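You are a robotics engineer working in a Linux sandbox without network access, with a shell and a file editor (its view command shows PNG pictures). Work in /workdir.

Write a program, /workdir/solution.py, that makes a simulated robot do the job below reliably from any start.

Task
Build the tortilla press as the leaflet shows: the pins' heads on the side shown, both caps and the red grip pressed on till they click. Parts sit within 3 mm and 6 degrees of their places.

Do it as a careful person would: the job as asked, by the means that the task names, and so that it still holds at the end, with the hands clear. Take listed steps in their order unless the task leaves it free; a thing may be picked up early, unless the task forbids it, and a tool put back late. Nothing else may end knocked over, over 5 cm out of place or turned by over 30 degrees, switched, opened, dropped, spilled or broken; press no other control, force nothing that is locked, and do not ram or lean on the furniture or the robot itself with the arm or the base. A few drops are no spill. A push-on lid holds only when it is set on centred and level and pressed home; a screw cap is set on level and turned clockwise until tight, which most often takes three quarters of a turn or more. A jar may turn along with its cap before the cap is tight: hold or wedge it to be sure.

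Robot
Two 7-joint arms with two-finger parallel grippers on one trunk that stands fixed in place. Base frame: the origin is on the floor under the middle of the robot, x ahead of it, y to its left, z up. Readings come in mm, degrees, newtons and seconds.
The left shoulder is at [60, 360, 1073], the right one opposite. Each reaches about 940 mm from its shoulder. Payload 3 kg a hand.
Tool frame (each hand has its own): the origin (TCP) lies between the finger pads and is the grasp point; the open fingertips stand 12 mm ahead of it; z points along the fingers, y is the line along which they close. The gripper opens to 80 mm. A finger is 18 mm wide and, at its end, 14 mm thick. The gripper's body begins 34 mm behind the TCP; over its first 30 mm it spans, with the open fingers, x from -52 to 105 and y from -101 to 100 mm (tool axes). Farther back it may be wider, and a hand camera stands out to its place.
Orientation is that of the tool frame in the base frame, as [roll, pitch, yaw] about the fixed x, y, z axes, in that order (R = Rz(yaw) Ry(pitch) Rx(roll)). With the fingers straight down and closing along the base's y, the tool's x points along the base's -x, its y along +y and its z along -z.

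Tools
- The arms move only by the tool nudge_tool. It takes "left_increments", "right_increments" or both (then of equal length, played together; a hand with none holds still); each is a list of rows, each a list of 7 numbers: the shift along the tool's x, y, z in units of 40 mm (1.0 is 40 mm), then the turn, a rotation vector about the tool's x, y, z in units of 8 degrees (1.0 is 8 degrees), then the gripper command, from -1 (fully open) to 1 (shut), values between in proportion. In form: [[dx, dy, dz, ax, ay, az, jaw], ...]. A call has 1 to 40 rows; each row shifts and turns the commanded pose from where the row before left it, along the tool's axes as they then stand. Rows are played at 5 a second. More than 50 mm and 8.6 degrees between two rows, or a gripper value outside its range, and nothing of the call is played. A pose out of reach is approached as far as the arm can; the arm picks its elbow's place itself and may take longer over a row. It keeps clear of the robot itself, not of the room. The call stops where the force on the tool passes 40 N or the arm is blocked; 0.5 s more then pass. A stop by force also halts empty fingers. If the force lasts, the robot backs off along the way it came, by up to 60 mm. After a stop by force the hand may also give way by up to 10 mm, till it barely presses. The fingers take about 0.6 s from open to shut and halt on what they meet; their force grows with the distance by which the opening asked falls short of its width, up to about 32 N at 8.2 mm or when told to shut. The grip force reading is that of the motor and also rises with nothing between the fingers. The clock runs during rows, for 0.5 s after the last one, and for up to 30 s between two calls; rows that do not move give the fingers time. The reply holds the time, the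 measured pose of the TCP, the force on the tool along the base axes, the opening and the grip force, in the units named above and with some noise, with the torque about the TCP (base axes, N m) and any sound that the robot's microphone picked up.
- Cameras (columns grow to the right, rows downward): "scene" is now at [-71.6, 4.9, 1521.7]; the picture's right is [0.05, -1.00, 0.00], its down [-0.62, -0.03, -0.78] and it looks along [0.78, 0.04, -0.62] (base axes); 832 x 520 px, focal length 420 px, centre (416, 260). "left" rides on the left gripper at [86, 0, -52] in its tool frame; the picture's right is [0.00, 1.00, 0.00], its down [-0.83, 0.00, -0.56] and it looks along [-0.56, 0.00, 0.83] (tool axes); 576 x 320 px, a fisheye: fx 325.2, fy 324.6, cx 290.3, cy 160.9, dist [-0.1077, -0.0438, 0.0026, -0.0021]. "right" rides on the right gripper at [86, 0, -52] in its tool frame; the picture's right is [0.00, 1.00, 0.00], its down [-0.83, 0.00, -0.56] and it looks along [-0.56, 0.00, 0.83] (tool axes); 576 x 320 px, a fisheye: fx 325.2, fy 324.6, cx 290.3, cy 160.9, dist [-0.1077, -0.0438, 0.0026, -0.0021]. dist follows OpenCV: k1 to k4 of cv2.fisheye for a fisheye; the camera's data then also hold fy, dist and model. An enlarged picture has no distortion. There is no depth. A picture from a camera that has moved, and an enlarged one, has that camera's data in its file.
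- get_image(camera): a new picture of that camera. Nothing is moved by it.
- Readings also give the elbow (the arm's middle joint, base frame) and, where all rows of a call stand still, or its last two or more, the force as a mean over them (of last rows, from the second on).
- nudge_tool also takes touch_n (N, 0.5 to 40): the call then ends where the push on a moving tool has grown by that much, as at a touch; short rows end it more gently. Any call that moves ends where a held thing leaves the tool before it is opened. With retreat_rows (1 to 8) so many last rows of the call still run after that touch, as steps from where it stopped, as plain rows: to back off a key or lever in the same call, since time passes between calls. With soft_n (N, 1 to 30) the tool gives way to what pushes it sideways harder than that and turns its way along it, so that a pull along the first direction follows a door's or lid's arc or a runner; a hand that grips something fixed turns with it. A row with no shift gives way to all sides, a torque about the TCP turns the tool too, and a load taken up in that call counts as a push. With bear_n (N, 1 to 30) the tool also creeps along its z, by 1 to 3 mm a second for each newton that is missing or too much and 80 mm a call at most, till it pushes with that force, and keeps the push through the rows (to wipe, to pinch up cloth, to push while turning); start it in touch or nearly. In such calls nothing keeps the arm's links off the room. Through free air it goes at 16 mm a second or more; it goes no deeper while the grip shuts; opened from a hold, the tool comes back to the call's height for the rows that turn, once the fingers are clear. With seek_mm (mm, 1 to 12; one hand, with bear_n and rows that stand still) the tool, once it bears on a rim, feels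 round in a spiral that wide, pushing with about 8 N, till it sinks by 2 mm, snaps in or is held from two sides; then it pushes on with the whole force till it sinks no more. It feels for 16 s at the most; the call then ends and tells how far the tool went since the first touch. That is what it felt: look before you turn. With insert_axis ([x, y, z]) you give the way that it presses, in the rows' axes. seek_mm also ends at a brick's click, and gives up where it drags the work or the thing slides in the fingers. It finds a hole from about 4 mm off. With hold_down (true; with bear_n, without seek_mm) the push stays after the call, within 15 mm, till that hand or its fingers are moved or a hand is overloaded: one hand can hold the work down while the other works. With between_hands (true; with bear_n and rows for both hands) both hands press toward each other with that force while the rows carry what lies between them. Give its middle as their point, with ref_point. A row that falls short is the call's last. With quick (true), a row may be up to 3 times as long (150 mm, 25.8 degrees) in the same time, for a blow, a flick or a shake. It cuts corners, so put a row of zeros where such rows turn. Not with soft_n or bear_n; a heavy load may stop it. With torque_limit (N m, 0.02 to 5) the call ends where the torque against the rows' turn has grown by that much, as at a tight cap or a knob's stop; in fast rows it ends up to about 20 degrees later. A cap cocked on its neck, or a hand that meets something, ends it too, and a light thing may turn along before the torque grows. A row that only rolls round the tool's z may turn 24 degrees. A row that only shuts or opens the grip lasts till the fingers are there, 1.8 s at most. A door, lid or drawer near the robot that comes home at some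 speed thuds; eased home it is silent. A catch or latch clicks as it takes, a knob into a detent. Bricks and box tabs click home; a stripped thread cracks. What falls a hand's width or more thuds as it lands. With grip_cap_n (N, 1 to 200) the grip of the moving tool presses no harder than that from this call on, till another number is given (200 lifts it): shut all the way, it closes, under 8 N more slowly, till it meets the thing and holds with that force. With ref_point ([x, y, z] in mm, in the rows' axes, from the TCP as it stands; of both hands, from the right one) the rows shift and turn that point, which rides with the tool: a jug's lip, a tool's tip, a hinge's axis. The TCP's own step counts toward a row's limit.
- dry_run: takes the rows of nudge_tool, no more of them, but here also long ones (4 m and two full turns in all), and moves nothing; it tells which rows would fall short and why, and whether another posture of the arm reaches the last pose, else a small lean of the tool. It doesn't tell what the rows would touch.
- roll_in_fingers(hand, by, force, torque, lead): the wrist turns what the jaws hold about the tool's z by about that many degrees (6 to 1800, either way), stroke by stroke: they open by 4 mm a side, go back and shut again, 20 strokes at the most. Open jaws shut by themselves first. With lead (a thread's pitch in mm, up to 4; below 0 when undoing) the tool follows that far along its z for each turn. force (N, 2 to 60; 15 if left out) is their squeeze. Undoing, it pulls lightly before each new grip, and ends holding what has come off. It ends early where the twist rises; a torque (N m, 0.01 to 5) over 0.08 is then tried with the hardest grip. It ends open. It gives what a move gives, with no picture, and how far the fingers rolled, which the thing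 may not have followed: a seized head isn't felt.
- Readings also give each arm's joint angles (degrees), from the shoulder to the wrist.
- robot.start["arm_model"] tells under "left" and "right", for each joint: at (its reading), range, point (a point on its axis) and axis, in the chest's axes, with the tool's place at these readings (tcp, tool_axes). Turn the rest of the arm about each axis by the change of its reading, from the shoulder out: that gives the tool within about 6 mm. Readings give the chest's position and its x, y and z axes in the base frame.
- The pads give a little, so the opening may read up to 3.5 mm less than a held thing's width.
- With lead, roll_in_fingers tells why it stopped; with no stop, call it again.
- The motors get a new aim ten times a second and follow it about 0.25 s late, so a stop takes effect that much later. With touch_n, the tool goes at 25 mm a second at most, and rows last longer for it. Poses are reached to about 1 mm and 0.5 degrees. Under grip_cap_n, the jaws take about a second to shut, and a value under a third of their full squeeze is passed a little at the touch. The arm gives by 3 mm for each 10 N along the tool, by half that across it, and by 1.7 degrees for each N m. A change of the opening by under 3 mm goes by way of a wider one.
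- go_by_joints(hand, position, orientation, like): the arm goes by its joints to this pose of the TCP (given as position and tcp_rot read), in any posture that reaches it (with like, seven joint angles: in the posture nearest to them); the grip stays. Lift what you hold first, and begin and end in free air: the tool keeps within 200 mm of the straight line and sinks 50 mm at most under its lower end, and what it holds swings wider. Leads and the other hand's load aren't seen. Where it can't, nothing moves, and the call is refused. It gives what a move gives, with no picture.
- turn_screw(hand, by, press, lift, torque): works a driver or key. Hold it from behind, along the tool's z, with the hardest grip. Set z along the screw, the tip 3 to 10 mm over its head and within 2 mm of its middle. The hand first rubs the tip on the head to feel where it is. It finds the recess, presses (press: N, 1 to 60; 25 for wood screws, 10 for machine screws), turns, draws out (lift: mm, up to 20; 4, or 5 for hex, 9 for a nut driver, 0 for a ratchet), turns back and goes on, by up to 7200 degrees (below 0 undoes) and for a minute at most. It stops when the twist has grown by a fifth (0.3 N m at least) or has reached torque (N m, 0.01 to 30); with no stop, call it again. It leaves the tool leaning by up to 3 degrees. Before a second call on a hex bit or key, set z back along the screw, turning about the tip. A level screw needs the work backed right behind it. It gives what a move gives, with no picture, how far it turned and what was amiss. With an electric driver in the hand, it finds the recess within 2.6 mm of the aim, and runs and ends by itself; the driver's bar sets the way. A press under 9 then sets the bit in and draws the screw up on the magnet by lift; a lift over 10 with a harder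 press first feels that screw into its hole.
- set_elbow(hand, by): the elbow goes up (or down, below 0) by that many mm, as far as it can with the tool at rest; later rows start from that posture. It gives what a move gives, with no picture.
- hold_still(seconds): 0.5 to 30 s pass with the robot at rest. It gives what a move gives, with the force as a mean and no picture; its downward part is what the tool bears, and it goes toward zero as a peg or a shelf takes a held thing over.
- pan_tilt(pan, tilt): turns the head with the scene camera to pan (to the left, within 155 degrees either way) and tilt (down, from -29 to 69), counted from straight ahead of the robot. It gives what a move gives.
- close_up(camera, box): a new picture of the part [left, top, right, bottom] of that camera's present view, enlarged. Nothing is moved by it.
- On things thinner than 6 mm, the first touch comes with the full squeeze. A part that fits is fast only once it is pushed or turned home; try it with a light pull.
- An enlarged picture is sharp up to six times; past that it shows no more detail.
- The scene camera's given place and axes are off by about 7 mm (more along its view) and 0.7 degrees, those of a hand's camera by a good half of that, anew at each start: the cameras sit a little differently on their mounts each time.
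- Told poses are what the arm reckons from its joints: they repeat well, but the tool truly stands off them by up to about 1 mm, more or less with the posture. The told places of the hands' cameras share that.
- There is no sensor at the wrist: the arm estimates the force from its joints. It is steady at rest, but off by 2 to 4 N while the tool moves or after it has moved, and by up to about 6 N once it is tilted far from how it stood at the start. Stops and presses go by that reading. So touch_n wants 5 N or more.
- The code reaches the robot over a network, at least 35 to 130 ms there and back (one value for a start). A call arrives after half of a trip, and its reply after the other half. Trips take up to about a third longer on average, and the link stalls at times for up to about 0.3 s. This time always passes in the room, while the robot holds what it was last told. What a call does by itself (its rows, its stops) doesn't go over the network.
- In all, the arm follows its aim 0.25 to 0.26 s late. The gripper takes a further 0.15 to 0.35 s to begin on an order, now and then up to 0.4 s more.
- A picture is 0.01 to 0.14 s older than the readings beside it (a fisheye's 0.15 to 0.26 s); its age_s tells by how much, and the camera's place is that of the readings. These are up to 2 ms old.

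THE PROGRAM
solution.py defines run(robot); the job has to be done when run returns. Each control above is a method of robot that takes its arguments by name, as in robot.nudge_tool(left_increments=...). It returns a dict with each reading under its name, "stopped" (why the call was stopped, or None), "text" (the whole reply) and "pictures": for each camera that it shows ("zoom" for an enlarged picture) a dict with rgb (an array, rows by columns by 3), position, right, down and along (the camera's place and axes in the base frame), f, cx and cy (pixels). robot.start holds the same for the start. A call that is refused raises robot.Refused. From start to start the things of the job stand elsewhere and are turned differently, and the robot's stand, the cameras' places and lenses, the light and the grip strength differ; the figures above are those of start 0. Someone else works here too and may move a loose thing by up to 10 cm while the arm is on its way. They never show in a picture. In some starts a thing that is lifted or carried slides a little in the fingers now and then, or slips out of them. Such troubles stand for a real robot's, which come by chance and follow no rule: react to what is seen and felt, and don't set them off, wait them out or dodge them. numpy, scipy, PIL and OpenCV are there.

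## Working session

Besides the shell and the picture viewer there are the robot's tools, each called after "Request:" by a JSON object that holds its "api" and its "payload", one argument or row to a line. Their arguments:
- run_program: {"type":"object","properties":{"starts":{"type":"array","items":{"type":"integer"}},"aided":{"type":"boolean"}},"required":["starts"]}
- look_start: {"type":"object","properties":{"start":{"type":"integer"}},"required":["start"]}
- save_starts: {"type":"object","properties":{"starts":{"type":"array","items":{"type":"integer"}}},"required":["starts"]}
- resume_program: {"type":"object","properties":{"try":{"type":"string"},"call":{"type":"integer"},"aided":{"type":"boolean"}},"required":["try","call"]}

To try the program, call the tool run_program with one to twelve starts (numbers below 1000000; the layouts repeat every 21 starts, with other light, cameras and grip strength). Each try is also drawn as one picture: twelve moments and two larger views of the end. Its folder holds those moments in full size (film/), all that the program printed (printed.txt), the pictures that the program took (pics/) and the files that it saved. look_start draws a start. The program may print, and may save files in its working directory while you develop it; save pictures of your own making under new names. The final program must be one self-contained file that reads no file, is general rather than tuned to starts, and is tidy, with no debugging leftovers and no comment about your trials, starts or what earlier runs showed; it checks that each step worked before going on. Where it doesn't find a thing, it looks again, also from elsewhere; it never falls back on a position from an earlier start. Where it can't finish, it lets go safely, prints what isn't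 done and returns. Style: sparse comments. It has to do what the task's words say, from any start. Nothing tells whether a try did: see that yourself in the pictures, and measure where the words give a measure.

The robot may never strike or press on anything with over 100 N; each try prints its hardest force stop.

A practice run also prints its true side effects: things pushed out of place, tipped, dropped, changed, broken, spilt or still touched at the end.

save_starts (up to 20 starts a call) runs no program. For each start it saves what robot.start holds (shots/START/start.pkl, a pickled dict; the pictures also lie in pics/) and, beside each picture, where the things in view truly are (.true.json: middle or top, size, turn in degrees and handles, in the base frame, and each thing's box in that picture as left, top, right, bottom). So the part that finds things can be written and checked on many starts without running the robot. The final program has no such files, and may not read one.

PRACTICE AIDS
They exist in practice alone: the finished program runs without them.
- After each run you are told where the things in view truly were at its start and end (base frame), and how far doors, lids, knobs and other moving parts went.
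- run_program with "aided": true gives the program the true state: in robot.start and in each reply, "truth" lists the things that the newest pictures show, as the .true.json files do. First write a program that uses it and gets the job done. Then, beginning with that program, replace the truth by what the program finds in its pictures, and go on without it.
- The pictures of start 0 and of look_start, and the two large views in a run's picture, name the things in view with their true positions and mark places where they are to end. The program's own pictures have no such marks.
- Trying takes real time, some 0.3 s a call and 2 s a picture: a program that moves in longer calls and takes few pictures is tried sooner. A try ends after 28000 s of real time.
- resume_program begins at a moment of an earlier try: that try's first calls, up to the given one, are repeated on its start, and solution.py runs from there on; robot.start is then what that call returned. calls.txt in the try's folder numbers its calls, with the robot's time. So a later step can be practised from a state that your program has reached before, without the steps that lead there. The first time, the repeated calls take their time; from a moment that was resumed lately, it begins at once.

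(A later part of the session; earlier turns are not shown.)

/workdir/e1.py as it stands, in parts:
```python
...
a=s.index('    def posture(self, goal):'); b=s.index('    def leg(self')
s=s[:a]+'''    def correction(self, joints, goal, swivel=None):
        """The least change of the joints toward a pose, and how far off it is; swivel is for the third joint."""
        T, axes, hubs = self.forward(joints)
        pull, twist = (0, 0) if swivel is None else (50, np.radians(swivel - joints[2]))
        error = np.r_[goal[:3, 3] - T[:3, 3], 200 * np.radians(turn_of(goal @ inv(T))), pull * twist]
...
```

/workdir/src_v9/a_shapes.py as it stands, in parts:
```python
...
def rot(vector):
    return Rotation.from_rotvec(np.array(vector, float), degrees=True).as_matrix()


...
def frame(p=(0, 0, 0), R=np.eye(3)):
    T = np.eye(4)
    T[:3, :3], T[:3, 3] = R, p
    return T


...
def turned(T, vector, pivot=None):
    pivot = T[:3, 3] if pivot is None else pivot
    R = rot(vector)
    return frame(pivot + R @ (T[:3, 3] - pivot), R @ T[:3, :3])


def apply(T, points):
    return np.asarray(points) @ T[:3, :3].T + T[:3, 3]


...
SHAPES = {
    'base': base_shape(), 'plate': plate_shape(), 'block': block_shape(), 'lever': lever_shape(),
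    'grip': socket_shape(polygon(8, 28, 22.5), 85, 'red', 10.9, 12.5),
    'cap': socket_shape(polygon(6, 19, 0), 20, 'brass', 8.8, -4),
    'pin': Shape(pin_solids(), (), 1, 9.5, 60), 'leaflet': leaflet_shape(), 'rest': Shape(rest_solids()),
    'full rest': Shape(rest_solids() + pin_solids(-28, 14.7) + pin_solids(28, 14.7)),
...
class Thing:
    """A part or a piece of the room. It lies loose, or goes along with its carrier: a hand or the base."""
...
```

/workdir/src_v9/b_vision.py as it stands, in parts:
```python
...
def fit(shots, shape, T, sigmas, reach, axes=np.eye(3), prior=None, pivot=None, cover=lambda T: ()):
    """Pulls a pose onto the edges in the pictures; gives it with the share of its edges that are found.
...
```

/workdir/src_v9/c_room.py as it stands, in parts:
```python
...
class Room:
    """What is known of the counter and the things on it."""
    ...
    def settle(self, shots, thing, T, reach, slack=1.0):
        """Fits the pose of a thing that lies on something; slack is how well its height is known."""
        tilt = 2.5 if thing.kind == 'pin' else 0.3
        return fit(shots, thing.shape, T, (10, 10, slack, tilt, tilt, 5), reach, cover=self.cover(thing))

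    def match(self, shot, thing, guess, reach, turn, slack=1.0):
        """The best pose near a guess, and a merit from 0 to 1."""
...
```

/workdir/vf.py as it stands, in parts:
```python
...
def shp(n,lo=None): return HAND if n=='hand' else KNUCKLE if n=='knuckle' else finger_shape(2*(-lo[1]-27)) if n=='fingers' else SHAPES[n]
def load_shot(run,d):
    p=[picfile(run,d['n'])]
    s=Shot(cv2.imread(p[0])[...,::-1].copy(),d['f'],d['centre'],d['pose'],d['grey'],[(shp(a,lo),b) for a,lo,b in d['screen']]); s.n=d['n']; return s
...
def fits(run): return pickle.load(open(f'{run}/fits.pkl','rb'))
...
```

View /workdir/runs/041_start107/film.png

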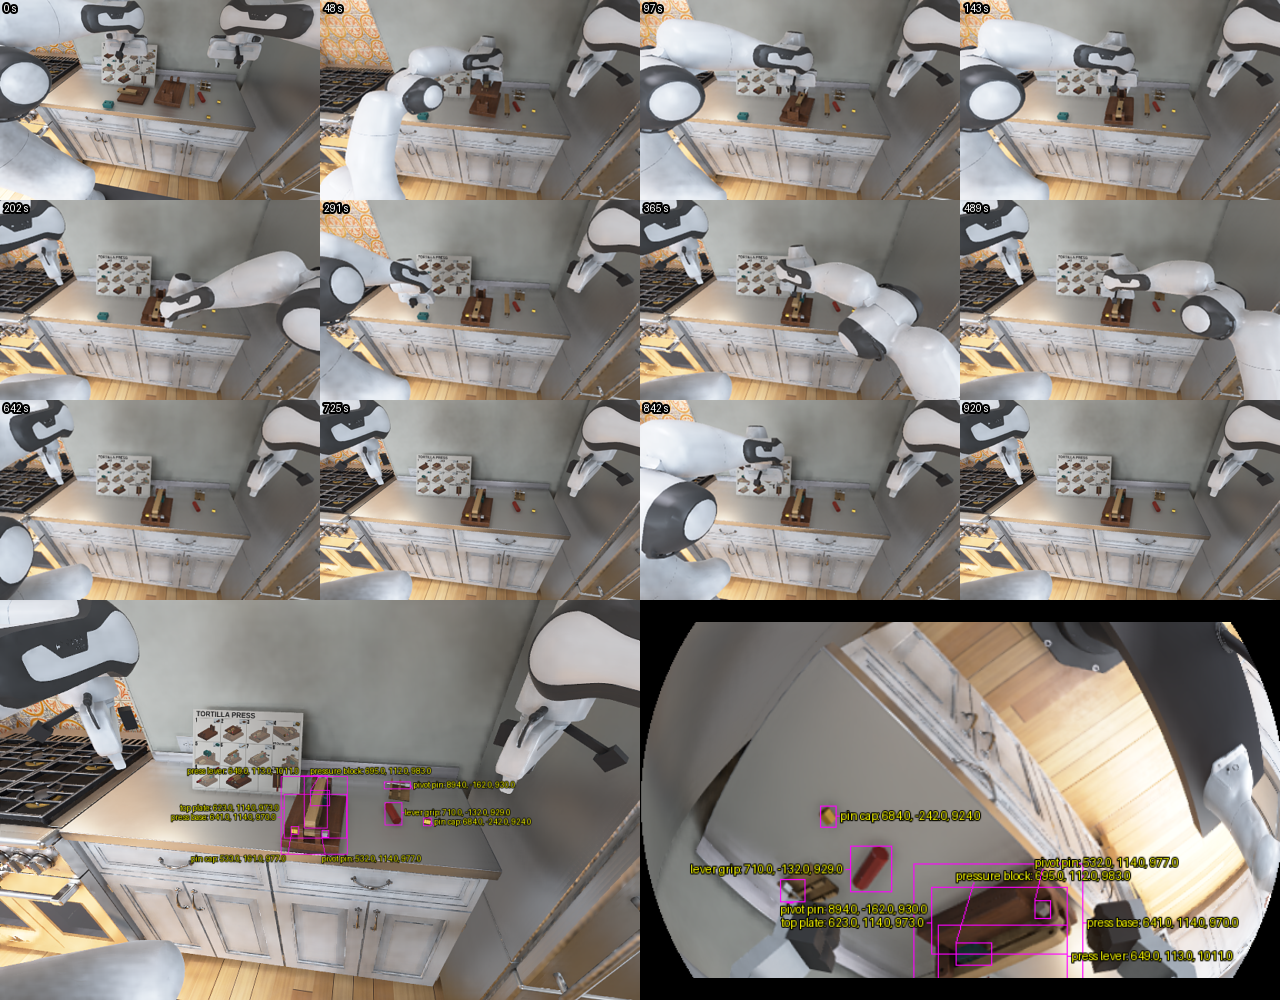

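```bash
cd /workdir; cp solution.py sol_clean_041.py; ls runs/041_start107 runs/041_start107/pics | head -150; cat lg.sh; cat dev.py | head -120
```

```text
runs/041_start107:
calls.txt
film
film.png
pics
printed.txt
solution.py

runs/041_start107/pics:
000_left.json
000_left.png
000_right.json
000_right.png
000_scene.json
000_scene.png
003_zoom.json
003_zoom.png
004_zoom.json
004_zoom.png
005_scene.json
005_scene.png
006_zoom.json
006_zoom.png
007_zoom.json
007_zoom.png
008_zoom.json
008_zoom.png
011_zoom.json
011_zoom.png
012_zoom.json
012_zoom.png
013_zoom.json
013_zoom.png
016_zoom.json
016_zoom.png
017_zoom.json
017_zoom.png
019_zoom.json
019_zoom.png
020_zoom.json
020_zoom.png
032_zoom.json
032_zoom.png
033_zoom.json
033_zoom.png
034_zoom.json
034_zoom.png
042_zoom.json
042_zoom.png
045_zoom.json
045_zoom.png
046_zoom.json
046_zoom.png
059_zoom.json
059_zoom.png
060_zoom.json
060_zoom.png
061_zoom.json
061_zoom.png
063_zoom.json
063_zoom.png
064_zoom.json
064_zoom.png
065_zoom.json
065_zoom.png
083_zoom.json
083_zoom.png
084_zoom.json
084_zoom.png
085_zoom.json
085_zoom.png
087_zoom.json
087_zoom.png
088_zoom.json
088_zoom.png
099_zoom.json
099_zoom.png
100_zoom.json
100_zoom.png
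101_zoom.json
101_zoom.png
105_zoom.json
105_zoom.png
107_zoom.json
107_zoom.png
117_zoom.json
117_zoom.png
118_zoom.json
118_zoom.png
125_zoom.json
125_zoom.png
129_zoom.json
129_zoom.png
131_zoom.json
131_zoom.png
143_zoom.json
143_zoom.png
150_zoom.json
150_zoom.png
151_zoom.json
151_zoom.png
152_zoom.json
152_zoom.png
162_zoom.json
162_zoom.png
164_zoom.json
164_zoom.png
165_zoom.json
165_zoom.png
166_zoom.json
166_zoom.png
169_zoom.json
169_zoom.png
171_zoom.json
171_zoom.png
180_zoom.json
180_zoom.png
181_zoom.json
181_zoom.png
182_zoom.json
182_zoom.png
184_zoom.json
184_zoom.png
185_zoom.json
185_zoom.png
186_zoom.json
186_zoom.png
197_zoom.json
197_zoom.png
200_zoom.json
200_zoom.png
201_zoom.json
201_zoom.png
203_zoom.json
203_zoom.png
214_zoom.json
214_zoom.png
216_zoom.json
216_zoom.png
217_zoom.json
217_zoom.png
223_zoom.json
223_zoom.png
224_zoom.json
224_zoom.png
225_zoom.json
225_zoom.png
233_zoom.json
233_zoom.png
235_zoom.json
#!/bin/bash
# usage: lg.sh run from to [width]
awk -v a=$2 -v b=$3 '{ if (match($0,/^\[[0-9]+/)) n=substr($0,2,RLENGTH-1)+0; if (n>=a && n<=b) print }' runs/$1*/printed.txt | grep -v "^Setback\|^\.\.\.\." | sed -e 's/(right hand)//; s/(left hand)//; s/the force on the tool changed by as much as was asked.*/TOUCH/; s/the force on the tool changed by as mu/TOUCH/; s/  */ /g; s/{.touch_n.: \([0-9]*\)}/t\1/' | cut -c1-${4:-170}
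import os, pickle, time, traceback, re
np.set_printoptions(precision=1, suppress=True, linewidth=200)
DEV = dict(n=0, job=None, fits=[], truth={}, depth=0, t=0)
def say(*a): print(f"[{DEV['n']} {DEV['t']:.0f}s]", *a, flush=True)
def pp(T): return f"{T[:3,3]} r{turn_of(T)}"
_call = Body.call
def call(self, name, **k):
    DEV['n'] += 1
    before = [(a.joints, a.pose) for a in self.arms]
    r = _call(self, name, **k)
    DEV['reply'] = r
    if name == 'nudge_tool': DEV.setdefault('moves', []).append((DEV['n'], before, k, [(a.joints, a.pose) for a in self.arms], r['stopped']))
    DEV['t'] = r.get('t', DEV['t'])
    if r.get('truth'):
        DEV['truth'] = r['truth']
        if name in ('close_up', 'get_image') and len(r['truth']) > 7: DEV['seen'] = dict(enumerate(r['truth']))
    extra = [l for l in r['text'].split('\n') if not re.match(r'(t|left_|right_|chest|head pan|stops so|left joints|right joints)', l) or re.match('th', l)]
    if name == 'nudge_tool':
        arms = [a for a in self.arms if a.side + '_increments' in k]
        o = {x: v for x, v in k.items() if 'increments' not in x}
        extra = [e for e in extra if not e.startswith('stopped in')]
        if (o and 'grip_cap_n' not in o) or extra or r['stopped'] or DEV.get('loud') or any(norm(a.force) > 8 for a in arms):
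            say('  nudge', len(k[arms[0].side + '_increments']), o or '', *[f"{a.side[0]} {a.pose[:3,3]} F{a.force} w{a.opening:.1f}" for a in arms], (r['stopped'] or '')[:70], *extra)
    elif name == 'go_by_joints':
        i = k['hand'] == 'right'; say('  ', name, before[i][0], 'like', np.array(k['like']), 'got', self.arms[i].joints, *extra)
    elif name not in ('close_up', 'get_image'): say('  ', name, *extra)
    return r
Body.call = call
_init = Shot.__init__
def init(self, *a, **k):
    _init(self, *a, **k); self.n = DEV['n']
Shot.__init__ = init
_fit = fit
def name_of(shape): return next((k for k, v in SHAPES.items() if v is shape), 'fingers')
def overlay(shot, shape, T, cover):
    im = shot.rgb.copy(); p, n, w = shot.edges(shape, T, cover, 500)
    if len(p):
        for q, a in zip(shot.project(apply(T, p)), w): cv2.circle(im, tuple(np.round(q * 8).astype(int)), 6, (0, 255, 0) if a == 1 else (0, 160, 255), -1, cv2.LINE_AA, 3)
    return im
def fit(shots, shape, T, sigmas, reach, axes=np.eye(3), prior=None, pivot=None, cover=lambda T: ()):
    U, s = _fit(shots, shape, T, sigmas, reach, axes, prior, pivot, cover)
    if shots[0].size[0] < 1000:
        DEV['fits'].append(dict(shots=[dict(n=h.n, f=h.f, centre=h.centre, pose=h.pose, grey=h.grey, screen=[('hand' if a is HAND else 'knuckle' if a is KNUCKLE else name_of(a), a.lo, b) for a, b in h.screen]) for h in shots],
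                                kind=name_of(shape), T=T, U=U, support=s, sigmas=sigmas, reach=reach, axes=axes, prior=prior, pivot=pivot, cover=[(name_of(a), b) for a, b in cover(U)]))
        if traceback.extract_stack()[-2].name != 'settle':
            say('  fit', traceback.extract_stack()[-2].name, name_of(shape), [h.n for h in shots], f'{s:.2f}', 'moved', (U - T)[:3, 3] @ axes, turn_of(U @ inv(T)) @ axes)
    return U, s
def truth_of(thing):
    c = apply(thing.pose, thing.shape.centre)
    L = [t for t in DEV['truth'] if t['name'].split()[-1] == thing.kind]
    if not L: return ''
    t = min(L, key=lambda t: norm(np.array(t['centre']) - c)); return f"err {c - t['centre']} yaw {wrap(yaw_of(thing.pose) - t['yaw'], 90):.0f} tilt {t['tilt']}"
_match = Room.match
def match(self, shot, thing, *a, **k):
    T, m = _match(self, shot, thing, *a, **k)
    if shot.size[0] < 1000: say('  match', thing.kind, f'{m:.2f}', (T - a[0])[:3, 3], turn_of(T @ inv(a[0])))
    return T, m
Room.match = match
def traced(cls, name, after=None):
    f = getattr(cls, name)
    def g(self, *a, **k):
        say(name, *[getattr(x, 'side', getattr(x, 'kind', x)) for x in a if isinstance(x, (Arm, Thing, str, int, float))])
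        r = f(self, *a, **k)
        if after: after(self, r, *a)
        return r
    setattr(cls, name, g)
def things(self, *a):
    say('   top', round(self.room.top, 1), 'front', self.room.front, 'right', self.room.right)
    for t in self.room.things: say('   ', t.kind, 'LOST' if t.local is None else f'{t.pose[:3,3]} {yaw_of(t.pose):.0f} {truth_of(t)}')
traced(Worker, 'first_look', things); traced(Worker, 'overview', things)
traced(Worker, 'inspect', lambda s, r, arm, t, *a: say('   ->', t.pose[:3, 3], f'{yaw_of(t.pose):.1f}', truth_of(t)))
traced(Worker, 'pick', lambda s, r, arm, t, *a: say('   holds', t.kind, f'w {arm.opening}', t.local[:3, 3], 'joints', arm.joints))
traced(Builder, 'sight', lambda s, r, arm, seat: say('   in base', pp(inv(SEATS[seat][0]) @ inv(s.base.pose) @ arm.load.pose), truth_of(arm.load), '| base', truth_of(s.base)))
traced(Builder, 'measure', lambda s, r, shot, t, seat: say('   error', seat, r, *s.error(t, seat), truth_of(t), '| base', truth_of(s.base)))
for n in ('put_down', 'slide_base', 'locate', 'let_go', 'free_hands', 'look_about'): traced(Worker, n)
for n in ('make_room', 'draw_out', 'draw_rest', 'slide_in', 'back_pin', 'straighten', 'review', 'butt_lever', 'correct'): traced(Builder, n)
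_press = Builder.press
def press(self, *a):
    say('press'); DEV['loud'] = 0; r = _press(self, *a); DEV['loud'] = 0; return r
Builder.press = press
_follow = Body.follow
def follow(self, arm, path):
    try: return _follow(self, arm, path)
    finally:
        q = arm.posture(path[-1])
        g = DEV['job'].plan.link_gap(arm, arm.joints) if DEV['job'].room.right else 99
        if q is None or norm(arm.elbow(q) - arm.elbow(arm.joints)) > 110 or g < 15: say('   DRIFT', arm.side, arm.joints, 'planned', q, f'gap {g:.0f}')
Body.follow = follow
_sb = Setback.__init__
def sb(self, *a):
    _sb(self, *a); say('SETBACK', *a); DEV.setdefault('sb', []).append((DEV['n'], *a))
Setback.__init__ = sb
def snapshot(J):
    R = J.room; idx = lambda t: None if t is None else R.things.index(t)
    return dict(n=DEV['n'], start=DEV['start'], room=(R.top, R.front, R.right), scene=J.body.scene, scene_error=J.body.scene_error,
                things=[(t.local, getattr(t.carrier, 'side', 'base') if t.carrier else None) for t in R.things],
                arms=[(a.mount, a.asked, idx(a.load), a.width) for a in J.body.arms], fitted={k: idx(t) for k, t in J.fitted.items()})
def restore(J, S):
    R = J.room; R.top, R.front, R.right = S['room']; J.body.scene, J.body.scene_error = S['scene'], S['scene_error']
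    for t, (l, c) in zip(R.things, S['things']): t.local, t.carrier = l, c and getattr(J, c)
    for a, (m, k, l, w) in zip(J.body.arms, S['arms']): a.mount, a.asked, a.load, a.width = m, k, None if l is None else R.things[l], w
    J.fitted = {k: R.things[i] for k, i in S['fitted'].items()}
_step = Builder.step
def step(self, seat):
    if seat == DEV.get('until'): raise KeyboardInterrupt
    say('STEP', seat, f'cpu {time.process_time():.0f}')
    pickle.dump(snapshot(self), open(f"ck_{seat.replace(' ', '_')}_{DEV['n']}.pkl", 'wb'))
    return _step(self, seat)
Builder.step = step
def guarded(cls, name):
    f = getattr(cls, name)
    def g(self, *a):
        try: return f(self, *a)
        except Setback: raise
        except Exception as e:
            print(traceback.format_exc()); DEV.setdefault('sb', []).append((DEV['n'], 'BUG ' + repr(e))); raise
    setattr(cls, name, g)
for c, n in ((Builder, 'step'), (Builder, 'review'), (Worker, 'first_look'), (Worker, 'overview'), (Worker, 'free_hands')): guarded(c, n)
def true_errors(J):
    out = []
```

```bash
cd /workdir; sed -n 225,420p runs/041_start107/calls.txt | cut -c1-200; cat vf.py | head -30; cat mont.py | head -30
```

```text
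225 426.8 s nudge_tool
226 429.5 s nudge_tool
227 430.5 s nudge_tool
228 431.4 s nudge_tool
229 433.1 s nudge_tool
230 434.3 s nudge_tool
231 436.2 s nudge_tool
232 437.4 s nudge_tool
233 437.5 s close_up
234 437.6 s close_up
235 437.7 s close_up
236 439.1 s nudge_tool
237 440.0 s nudge_tool
238 441.0 s nudge_tool
239 446.7 s nudge_tool
240 449.9 s nudge_tool
241 450.8 s nudge_tool
242 453.2 s nudge_tool
243 457.0 s nudge_tool
244 457.0 s close_up
245 459.7 s nudge_tool
246 459.8 s close_up
247 460.1 s close_up
248 460.1 s close_up
249 460.3 s close_up
250 464.4 s nudge_tool
251 464.5 s get_image
252 464.6 s close_up
253 464.8 s close_up
254 465.0 s close_up
255 469.2 s nudge_tool
256 469.3 s close_up
257 469.5 s close_up
258 469.6 s close_up
259 473.9 s nudge_tool
260 477.7 s nudge_tool
261 477.7 s close_up
262 477.9 s close_up
263 480.6 s nudge_tool
264 480.6 s close_up
265 480.8 s close_up
266 482.5 s nudge_tool
267 484.3 s nudge_tool
268 487.0 s nudge_tool
269 489.1 s nudge_tool
270 490.3 s nudge_tool
271 492.7 s nudge_tool
272 494.3 s nudge_tool
273 496.6 s nudge_tool
274 500.6 s nudge_tool
275 500.7 s get_image
276 500.8 s close_up
277 501.0 s close_up
278 501.1 s close_up
279 510.6 s nudge_tool
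280 510.7 s close_up
281 510.9 s close_up
282 511.0 s close_up
283 515.2 s nudge_tool
284 518.0 s nudge_tool
285 518.0 s close_up
286 526.5 s nudge_tool
287 526.5 s close_up
288 535.1 s nudge_tool
289 538.9 s nudge_tool
290 538.9 s close_up
291 547.0 s nudge_tool
292 547.0 s close_up
293 555.5 s nudge_tool
294 559.7 s nudge_tool
295 559.7 s close_up
296 561.9 s nudge_tool
297 564.3 s nudge_tool
298 568.3 s nudge_tool
299 568.4 s get_image
300 568.4 s close_up
301 568.6 s close_up
302 568.8 s close_up
303 578.3 s nudge_tool
304 578.3 s close_up
305 578.6 s close_up
306 578.6 s close_up
307 582.9 s nudge_tool
308 585.6 s nudge_tool
309 585.7 s close_up
310 594.5 s nudge_tool
311 594.5 s close_up
312 603.9 s nudge_tool
313 607.7 s nudge_tool
314 607.7 s close_up
315 616.6 s nudge_tool
316 616.7 s close_up
317 624.7 s nudge_tool
318 624.7 s close_up
319 632.9 s nudge_tool
320 633.0 s close_up
321 642.1 s nudge_tool
322 642.1 s get_image
323 642.2 s close_up
324 642.4 s close_up
325 642.6 s close_up
326 652.1 s nudge_tool
327 652.1 s close_up
328 652.4 s close_up
329 652.4 s close_up
330 656.6 s nudge_tool
331 659.4 s nudge_tool
332 659.5 s close_up
333 668.2 s nudge_tool
334 668.2 s close_up
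335 677.3 s nudge_tool
336 681.1 s nudge_tool
337 681.2 s close_up
338 689.8 s nudge_tool
339 689.8 s close_up
340 697.4 s nudge_tool
341 697.4 s close_up
342 705.4 s nudge_tool
343 705.5 s close_up
344 713.9 s nudge_tool
345 714.0 s close_up
346 716.1 s nudge_tool
347 718.7 s nudge_tool
348 720.4 s go_by_joints
349 724.6 s nudge_tool
350 724.6 s get_image
351 724.7 s close_up
352 725.0 s close_up
353 725.1 s close_up
354 734.2 s nudge_tool
355 734.2 s close_up
356 734.5 s close_up
357 734.5 s close_up
358 738.7 s nudge_tool
359 741.5 s nudge_tool
360 741.5 s close_up
361 749.9 s nudge_tool
362 749.9 s close_up
363 758.6 s nudge_tool
364 762.4 s nudge_tool
365 762.5 s close_up
366 771.0 s nudge_tool
367 771.0 s close_up
368 778.1 s nudge_tool
369 778.2 s close_up
370 786.8 s nudge_tool
371 786.9 s close_up
372 795.3 s nudge_tool
373 795.4 s get_image
374 795.5 s close_up
375 795.7 s close_up
376 795.8 s close_up
377 805.5 s nudge_tool
378 805.6 s close_up
379 805.8 s close_up
380 805.9 s close_up
381 810.2 s nudge_tool
382 812.9 s nudge_tool
383 813.0 s close_up
384 821.6 s nudge_tool
385 821.7 s close_up
386 830.5 s nudge_tool
387 834.2 s nudge_tool
388 834.3 s close_up
389 842.5 s nudge_tool
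390 842.5 s close_up
391 850.3 s nudge_tool
392 850.3 s close_up
393 858.6 s nudge_tool
394 858.6 s close_up
395 866.1 s nudge_tool
396 868.0 s go_by_joints
397 869.7 s nudge_tool
398 869.8 s get_image
399 869.9 s close_up
400 870.1 s close_up
401 870.2 s close_up
402 880.3 s nudge_tool
403 880.3 s close_up
404 880.6 s close_up
405 880.7 s close_up
406 884.9 s nudge_tool
407 887.6 s nudge_tool
408 887.7 s close_up
409 896.9 s nudge_tool
410 896.9 s close_up
411 906.4 s nudge_tool
412 910.8 s nudge_tool
413 910.8 s close_up
414 912.9 s nudge_tool
415 915.3 s nudge_tool
416 919.7 s nudge_tool
import sys,pickle,glob
exec(''.join(open(f).read() for f in sorted(glob.glob('/workdir/src/[a-h]_*.py'))))
np.set_printoptions(precision=2, suppress=True, linewidth=200)
def shp(n,lo=None): return HAND if n=='hand' else KNUCKLE if n=='knuckle' else finger_shape(2*(-lo[1]-27)) if n=='fingers' else SHAPES[n]
def load_shot(run,d):
    p=[picfile(run,d['n'])]
    s=Shot(cv2.imread(p[0])[...,::-1].copy(),d['f'],d['centre'],d['pose'],d['grey'],[(shp(a,lo),b) for a,lo,b in d['screen']]); s.n=d['n']; return s
def picfile(run,n):
    calls=[int(l.split()[0]) for l in open(run+'/calls.txt') if 'close_up' in l]; files=sorted(glob.glob(run+'/pics/*_zoom.png'),key=lambda f:int(f.split('/')[-1].split('_')[0]))
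    return dict(zip(calls[::-1],files[::-1]))[n]
def draw(im,shot,shape,T,cover,col=None):
    p,n,w=shot.edges(shape,T,cover,500)
    if len(p):
        for q,a in zip(shot.project(apply(T,p)),w): cv2.circle(im,tuple(np.round(q*8).astype(int)),7,col or ((0,255,0) if a==1 else (0,160,255)),-1,cv2.LINE_AA,3)
def sheet(ims,name='pics/a.png',cols=3,h=520):
    ims=[cv2.resize(i,(int(i.shape[1]*h/i.shape[0]),h),interpolation=cv2.INTER_AREA) for i in ims]
    rows=[np.hstack(ims[k:k+cols]) for k in range(0,len(ims),cols)]; W=max(r.shape[1] for r in rows)
    cv2.imwrite(name,np.vstack([np.pad(r,((0,0),(0,W-r.shape[1]),(0,0))) for r in rows])[...,::-1])
def fits(run): return pickle.load(open(f'{run}/fits.pkl','rb'))
if __name__=='__main__':
    run=glob.glob(f'runs/{sys.argv[1]}*')[0]; F=fits(run); ims=[]
    for n in map(int,sys.argv[2:]):
        best={}
        for f in F:
            for d in f['shots']:
                if d['n']==n and (f['kind'] not in best or f['support']>best[f['kind']][0]['support']): best[f['kind']]=f,d
        im=None
        for k,(f,d) in best.items():
            s=load_shot(run,d); im=s.rgb.copy() if im is None else im
            if k!='fingers': draw(im,s,SHAPES[k],f['U'],[(shp(a),b) for a,b in f['cover']])
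from PIL import Image
import json
ims=[]
for s in range(20):
    im=Image.open(f'shots/{s}/pics/000_scene.png').crop((116,90,716,350))
    ims.append(im)
for k in range(2):
    M=Image.new('RGB',(1200,260*5))
    for i,im in enumerate(ims[k*10:k*10+10]): M.paste(im,((i%2)*600,(i//2)*260))
    M.save(f'pics/mont{k}.png')
for s in range(20):
    T={}
    for c in ['scene','left','right']:
        for t in json.load(open(f'shots/{s}/pics/000_{c}.true.json'))['things']:
            T[(t['name'],tuple(t['centre']))]=t
    print(s,' | '.join(f"{t['name'].split()[-1]} {t['centre'][0]:.0f},{t['centre'][1]:.0f},{t['centre'][2]:.0f} y{t['yaw']:.0f} t{t['tilt']}" for t in T.values()))
```

```bash
cd /workdir; cat > sheet.py <<'E'
import sys,glob,cv2,numpy as np
run=glob.glob(f'runs/{sys.argv[1]}*')[0]
ims=[]
for n in sys.argv[2:]:
    f=glob.glob(f'{run}/pics/{int(n):03d}_*.png')[0]; im=cv2.imread(f); im=cv2.resize(im,(int(im.shape[1]*360/im.shape[0]),360),interpolation=cv2.INTER_AREA)
    cv2.putText(im,n,(5,25),0,0.9,(0,255,255),2); ims.append(im)
rows=[];cur=[]
for im in ims:
    if sum(i.shape[1] for i in cur)+im.shape[1]>1600: rows.append(np.hstack(cur));cur=[]
    cur.append(im)
rows.append(np.hstack(cur)); W=max(r.shape[1] for r in rows)
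cv2.imwrite('pics/a.png',np.vstack([np.pad(r,((0,0),(0,W-r.shape[1]),(0,0))) for r in rows]))
E
sed -n 178,226p runs/041_start107/calls.txt | tr '\n' ';'; ls runs/041_start107/pics/*.png | sed 's/.*\///' | tr '\n' ' '; python3 sheet.py 041_start107 197 200 201 203 214 216 217 223 224 225 233 235
```

```text
178 353.5 s nudge_tool;179 355.4 s nudge_tool;180 364.2 s nudge_tool;181 365.1 s nudge_tool;182 365.3 s close_up;183 365.6 s close_up;184 365.7 s close_up;185 367.1 s nudge_tool;186 368.0 s nudge_tool;187 373.9 s nudge_tool;188 376.4 s nudge_tool;189 377.4 s nudge_tool;190 377.4 s close_up;191 377.5 s close_up;192 377.7 s close_up;193 379.1 s nudge_tool;194 384.8 s nudge_tool;195 388.3 s nudge_tool;196 389.3 s nudge_tool;197 391.2 s nudge_tool;198 395.0 s nudge_tool;199 395.1 s close_up;200 397.8 s nudge_tool;201 397.9 s close_up;202 398.1 s close_up;203 398.2 s close_up;204 398.4 s close_up;205 401.1 s go_by_joints;206 404.8 s nudge_tool;207 404.9 s get_image;208 405.0 s close_up;209 405.2 s close_up;210 405.3 s close_up;211 409.5 s nudge_tool;212 409.6 s close_up;213 409.8 s close_up;214 409.9 s close_up;215 414.2 s nudge_tool;216 418.1 s nudge_tool;217 418.2 s close_up;218 418.4 s close_up;219 421.3 s nudge_tool;220 421.3 s close_up;221 421.4 s close_up;222 423.1 s nudge_tool;223 424.9 s nudge_tool;224 425.8 s nudge_tool;225 426.8 s nudge_tool;226 429.5 s nudge_tool;000_left.png 000_right.png 000_scene.png 003_zoom.png 004_zoom.png 005_scene.png 006_zoom.png 007_zoom.png 008_zoom.png 011_zoom.png 012_zoom.png 013_zoom.png 016_zoom.png 017_zoom.png 019_zoom.png 020_zoom.png 032_zoom.png 033_zoom.png 034_zoom.png 042_zoom.png 045_zoom.png 046_zoom.png 059_zoom.png 060_zoom.png 061_zoom.png 063_zoom.png 064_zoom.png 065_zoom.png 083_zoom.png 084_zoom.png 085_zoom.png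 087_zoom.png 088_zoom.png 099_zoom.png 100_zoom.png 101_zoom.png 105_zoom.png 107_zoom.png 117_zoom.png 118_zoom.png 125_zoom.png 129_zoom.png 131_zoom.png 143_zoom.png 150_zoom.png 151_zoom.png 152_zoom.png 162_zoom.png 164_zoom.png 165_zoom.png 166_zoom.png 169_zoom.png 171_zoom.png 180_zoom.png 181_zoom.png 182_zoom.png 184_zoom.png 185_zoom.png 186_zoom.png 197_zoom.png 200_zoom.png 201_zoom.png 203_zoom.png 214_zoom.png 216_zoom.png 217_zoom.png 223_zoom.png 224_zoom.png 225_zoom.png 233_zoom.png 235_zoom.png 236_zoom.png 237_zoom.png 238_zoom.png 241_scene.png 242_zoom.png 243_zoom.png 244_zoom.png 246_zoom.png 247_zoom.png 248_zoom.png 251_zoom.png 252_zoom.png 254_zoom.png 255_zoom.png 268_zoom.png 269_zoom.png 270_zoom.png 280_zoom.png 282_zoom.png 283_zoom.png 284_zoom.png 285_zoom.png 287_scene.png 288_zoom.png 289_zoom.png 290_zoom.png 292_zoom.png 293_zoom.png 294_zoom.png 297_zoom.png 298_zoom.png 300_zoom.png 301_zoom.png 312_scene.png 313_zoom.png 314_zoom.png 315_zoom.png 317_zoom.png 318_zoom.png 319_zoom.png 322_zoom.png 324_zoom.png 328_zoom.png 330_zoom.png 333_zoom.png 338_scene.png 339_zoom.png 340_zoom.png 341_zoom.png 343_zoom.png 344_zoom.png 345_zoom.png 348_zoom.png 350_zoom.png 354_zoom.png 356_zoom.png 358_zoom.png 360_zoom.png 363_scene.png 364_zoom.png 365_zoom.png 366_zoom.png 368_zoom.png 369_zoom.png 370_zoom.png 373_zoom.png 375_zoom.png 379_zoom.png 381_zoom.png 383_zoom.png 385_zoom.png 388_zoom.png 393_scene.png 394_zoom.png 395_zoom.png 396_zoom.png 398_zoom.png 399_zoom.png 400_zoom.png 403_zoom.png 405_zoom.png 408_zoom.png 411_zoom.png 413_zoom.png 415_zoom.png 417_scene.png 418_zoom.png 419_zoom.png 420_zoom.png 422_zoom.png 423_zoom.png 424_zoom.png 427_zoom.png 429_zoom.png 432_zoom.png 435_zoom.png 437_zoom.png 439_zoom.png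 443_scene.png 444_zoom.png 445_zoom.png 446_zoom.png 448_zoom.png 449_zoom.png 450_zoom.png 453_zoom.png 455_zoom.png 458_zoom.png 
```

View /workdir/pics/a.png

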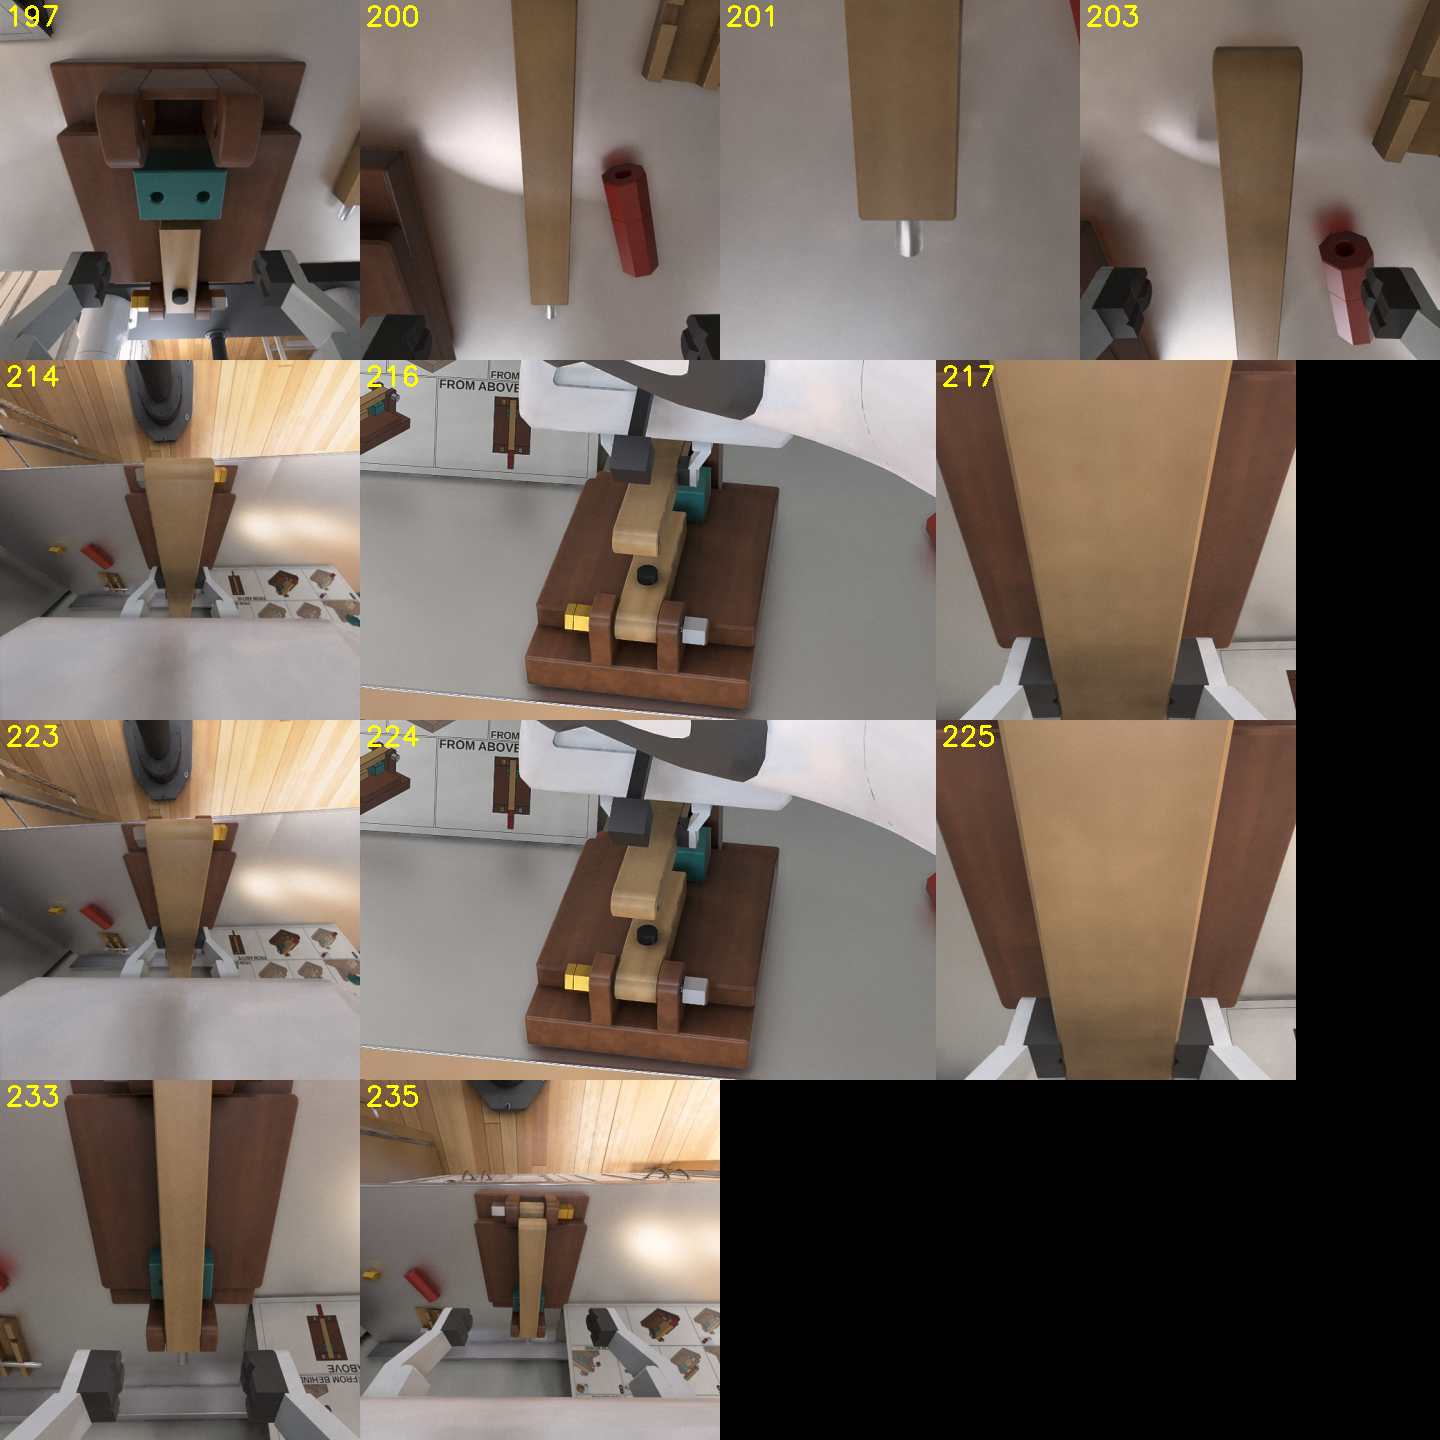

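```bash
cd /workdir; cat > fl1.py <<'E'
import sys
sys.argv=sys.argv[:1]+sys.argv[1:]
from vf import *
import vf
kind=sys.argv[1]
shape=SHAPES[kind]
hub={'lever':14,'plate':15,'base':0,'pin':0}[kind]
for run in sorted(sum((glob.glob(f'runs/{p}_*') for p in sys.argv[2:]),[])):
    try: F=fits(run)
    except Exception: continue
    last={}
    for f in F:
        if f['kind']==kind and f['sigmas'][0]==10: last[f['shots'][0]['n']]=f
    out=[]
    for n,f in list(last.items())[:4]:
        shots=[load_shot(run,d) for d in f['shots']]
        cover=lambda T:[(shp(a),b) for a,b in f['cover']]
        U=f['U']
        a=fit(shots,shape,U,f['sigmas'],1.5,cover=cover)[1]
        V=U@frame((2*hub,0,0),rot(Z*180))
        b=max(fit(shots,shape,V@frame((d,0,0)),f['sigmas'],3,cover=cover)[1] for d in (0,-4,4))
        out.append(f'{n}[{len(shots)}] {a:.2f}/{b:.2f}')
    print(run[5:],*out,flush=True)
E
time python3 fl1.py lever 039 040
```

```text
039_start78 180[2] 0.88/0.77 183[2] 0.90/0.88
039_start79 174[2] 0.94/0.81 177[2] 0.96/0.92
039_start80 223[2] 0.89/0.79 226[2] 0.91/0.86
039_start81 264[2] 0.89/0.77 267[2] 0.88/0.82 289[2] 0.53/0.48 292[2] 0.85/0.79
039_start82 212[2] 0.92/0.80 215[1] 0.14/0.23 229[2] 0.72/0.65 232[2] 0.93/0.91
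039_start84 250[2] 0.93/0.82 253[2] 0.93/0.91
039_start85 166[2] 0.92/0.80 169[2] 0.92/0.85
039_start86 196[2] 0.91/0.80 199[3] 0.91/0.83 221[3] 0.90/0.77 226[3] 0.78/0.71
039_start87 160[2] 0.89/0.78 163[2] 0.90/0.84
039_start88 204[2] 0.93/0.79 207[2] 0.88/0.82
039_start89 147[2] 0.92/0.81 150[2] 0.92/0.85
039_start90 193[2] 0.94/0.82 196[2] 0.93/0.91
040_start100 167[3] 0.90/0.80 171[3] 0.83/0.74 180[3] 0.91/0.82 184[2] 0.93/0.82
040_start101 162[2] 0.91/0.81 165[2] 0.94/0.90
040_start102 212[2] 0.94/0.82 215[2] 0.91/0.87
040_start91 163[2] 0.89/0.79 166[2] 0.93/0.91
040_start92 190[2] 0.92/0.81 193[2] 0.91/0.89
040_start93 221[2] 0.90/0.78 224[2] 0.93/0.88
040_start94 279[2] 0.91/0.80 282[2] 0.93/0.90
040_start95 189[2] 0.91/0.80 192[2] 0.91/0.89
040_start96 166[2] 0.91/0.79 169[2] 0.93/0.89Traceback (most recent call last):
  File "/workdir/fl1.py", line 16, in <module>
    shots=[load_shot(run,d) for d in f['shots']]
           ~~~~~~~~~^^^^^^^
  File "/workdir/vf.py", line 6, in load_shot
    p=[picfile(run,d['n'])]
       ~~~~~~~^^^^^^^^^^^^
  File "/workdir/vf.py", line 10, in picfile
    return dict(zip(calls[::-1],files[::-1]))[n]
           ~~~~~~~~~~~~~~~~~~~~~~~~~~~~~~~~~~^^^
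KeyError: 208

real	0m11.764s
user	0m11.727s
sys	0m0.144s
```

```bash
cd /workdir; cat > fl2.py <<'E'
import sys
from vf import *
kind=sys.argv[1]
shape=SHAPES[kind]
for run in sorted(sum((glob.glob(f'runs/{p}_*') for p in sys.argv[2:]),[])):
    try: F=fits(run)
    except Exception: continue
    last={}
    for f in F:
        if f['kind']==kind and f['sigmas'][0]==10: last[f['shots'][0]['n']]=f
    out=[]
    for n,f in list(last.items())[:(4 if kind=='pin' else 1)]:
        try: shots=[load_shot(run,d) for d in f['shots']]
        except KeyError: continue
        room=Room(); thing=Thing(kind); room.cover=lambda t,r=False:(lambda T:[(shp(a),b) for a,b in f['cover']])
        U=f['U']
        a=room.match(shots[0],thing,U,14,14,0.7)
        b=room.match(shots[0],thing,turned(U,Z*180,apply(U,shape.centre)),25,14,0.7)
        s=f'{n} m {a[1]:.2f}/{b[1]:.2f}'
        if len(shots)>1: s+=' s %.2f/%.2f'%tuple(room.settle(shots,thing,T,1.5,0.7)[1] for T in (a[0],b[0]))+' off %.0f'%(inv(U)@b[0])[0,3]
        out.append(s)
    print(run[5:],*out,sep=' | ',flush=True)
E
(python3 fl2.py lever 039 040; python3 fl2.py plate 039 )> o1.txt 2>&1 & (python3 fl2.py base 039; python3 fl2.py pin 039) > o2.txt 2>&1; wait; cat o1.txt o2.txt
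```

```text
039_start78 | 180 m 0.89/0.76 s 0.88/0.77 off 21
039_start79 | 174 m 0.90/0.75 s 0.94/0.73 off 1
039_start80 | 223 m 0.89/0.75 s 0.90/0.71 off 1
039_start81 | 264 m 0.89/0.74 s 0.89/0.69 off 1
039_start82 | 212 m 0.89/0.75 s 0.92/0.72 off 1
039_start84 | 250 m 0.90/0.76 s 0.93/0.73 off 3
039_start85 | 166 m 0.91/0.78 s 0.92/0.80 off 21
039_start86 | 196 m 0.89/0.76 s 0.91/0.80 off 21
039_start87 | 160 m 0.91/0.77 s 0.89/0.69 off 1
039_start88 | 204 m 0.87/0.74 s 0.93/0.78 off 19
039_start89 | 147 m 0.91/0.79 s 0.92/0.81 off 21
039_start90 | 193 m 0.89/0.74 s 0.94/0.72 off 1
040_start100 | 167 m 0.85/0.78 s 0.90/0.79 off 20
040_start101 | 162 m 0.89/0.74 s 0.91/0.73 off 2
040_start102 | 212 m 0.90/0.75 s 0.94/0.72 off 1
040_start91 | 163 m 0.89/0.74 s 0.89/0.70 off 3
040_start92 | 190 m 0.90/0.74 s 0.93/0.72 off 1
040_start93 | 221 m 0.89/0.74 s 0.90/0.71 off 1
040_start94 | 279 m 0.90/0.78 s 0.90/0.80 off 20
040_start95 | 189 m 0.89/0.76 s 0.91/0.80 off 21
040_start96 | 166 m 0.84/0.73 s 0.91/0.73 off 28
040_start97
040_start98 | 230 m 0.89/0.77 s 0.90/0.79 off 20
040_start99 | 656 m 0.89/0.77 s 0.91/0.80 off 21
039_start78 | 14 m 0.91/0.56 s 0.87/0.44 off 31
039_start79 | 29 m 0.91/0.56 s 0.87/0.44 off 31
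039_start80 | 14 m 0.90/0.54 s 0.87/0.41 off 29
039_start81 | 29 m 0.86/0.58 s 0.73/0.41 off 31
039_start82 | 14 m 0.91/0.57 s 0.86/0.42 off 31
039_start84 | 16 m 0.93/0.55 s 0.86/0.44 off 31
039_start85 | 15 m 0.87/0.54 s 0.80/0.47 off 31
039_start86 | 14 m 0.91/0.55 s 0.88/0.42 off 31
039_start87 | 14 m 0.86/0.52 s 0.87/0.43 off 31
039_start88 | 14 m 0.88/0.59 s 0.85/0.48 off 29
039_start89 | 14 m 0.91/0.52 s 0.87/0.41 off 31
039_start90 | 16 m 0.87/0.51 s 0.79/0.35 off 31
039_start78 | 10 m 0.78/0.65 s 0.56/0.51 off -3
039_start79 | 11 m 0.83/0.68 s 0.89/0.53 off 0
039_start80 | 10 m 0.79/0.65 s 0.88/0.52 off -3
039_start81 | 10 m 0.80/0.67 s 0.86/0.57 off -1
039_start82 | 10 m 0.84/0.62 s 0.88/0.49 off -1
039_start84 | 11 m 0.82/0.51 s 0.87/0.43 off -2
039_start85 | 10 m 0.79/0.60 s 0.88/0.48 off 0
039_start86 | 10 m 0.83/0.55 s 0.87/0.46 off -4
039_start87 | 10 m 0.80/0.62 s 0.85/0.44 off -0
039_start88 | 10 m 0.74/0.64 s 0.81/0.51 off -4
039_start89 | 10 m 0.76/0.58 s 0.58/0.44 off 2
039_start90 | 11 m 0.80/0.56 s 0.87/0.52 off -4
039_start78 | 70 m 0.81/0.42 | 72 m 0.80/0.40 | 203 m 0.80/0.38 | 205 m 0.78/0.42
039_start79 | 68 m 0.82/0.48 | 70 m 0.77/0.35 | 202 m 0.82/0.44 | 204 m 0.77/0.30
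039_start80 | 111 m 0.58/0.38 | 113 m 0.54/0.46 | 131 m 0.77/0.41 | 133 m 0.81/0.39
039_start81 | 140 m 0.74/0.40 | 142 m 0.77/0.29 | 314 m 0.79/0.49 | 316 m 0.77/0.46
039_start82 | 101 m 0.79/0.41 | 103 m 0.77/0.38 | 253 m 0.45/0.45 | 266 m 0.46/0.54
039_start84 | 100 m 0.87/0.35 | 102 m 0.84/0.33 | 278 m 0.88/0.30 | 280 m 0.84/0.33
039_start85 | 65 m 0.83/0.41 | 67 m 0.79/0.37 | 193 m 0.80/0.37 | 195 m 0.87/0.34
039_start86 | 70 m 0.79/0.47 | 72 m 0.79/0.39 | 265 m 0.88/0.35 | 267 m 0.86/0.45
039_start87 | 71 m 0.78/0.41 | 73 m 0.67/0.38 | 185 m 0.76/0.45 | 187 m 0.73/0.50
039_start88 | 64 m 0.75/0.33 | 66 m 0.86/0.36 | 229 m 0.80/0.34 | 231 m 0.81/0.37
039_start89 | 55 m 0.86/0.30 | 57 m 0.83/0.39 | 173 m 0.86/0.32 | 175 m 0.85/0.37
039_start90 | 88 m 0.81/0.61 | 90 m 0.80/0.54 | 217 m 0.79/0.32 | 219 m 0.81/0.37
```

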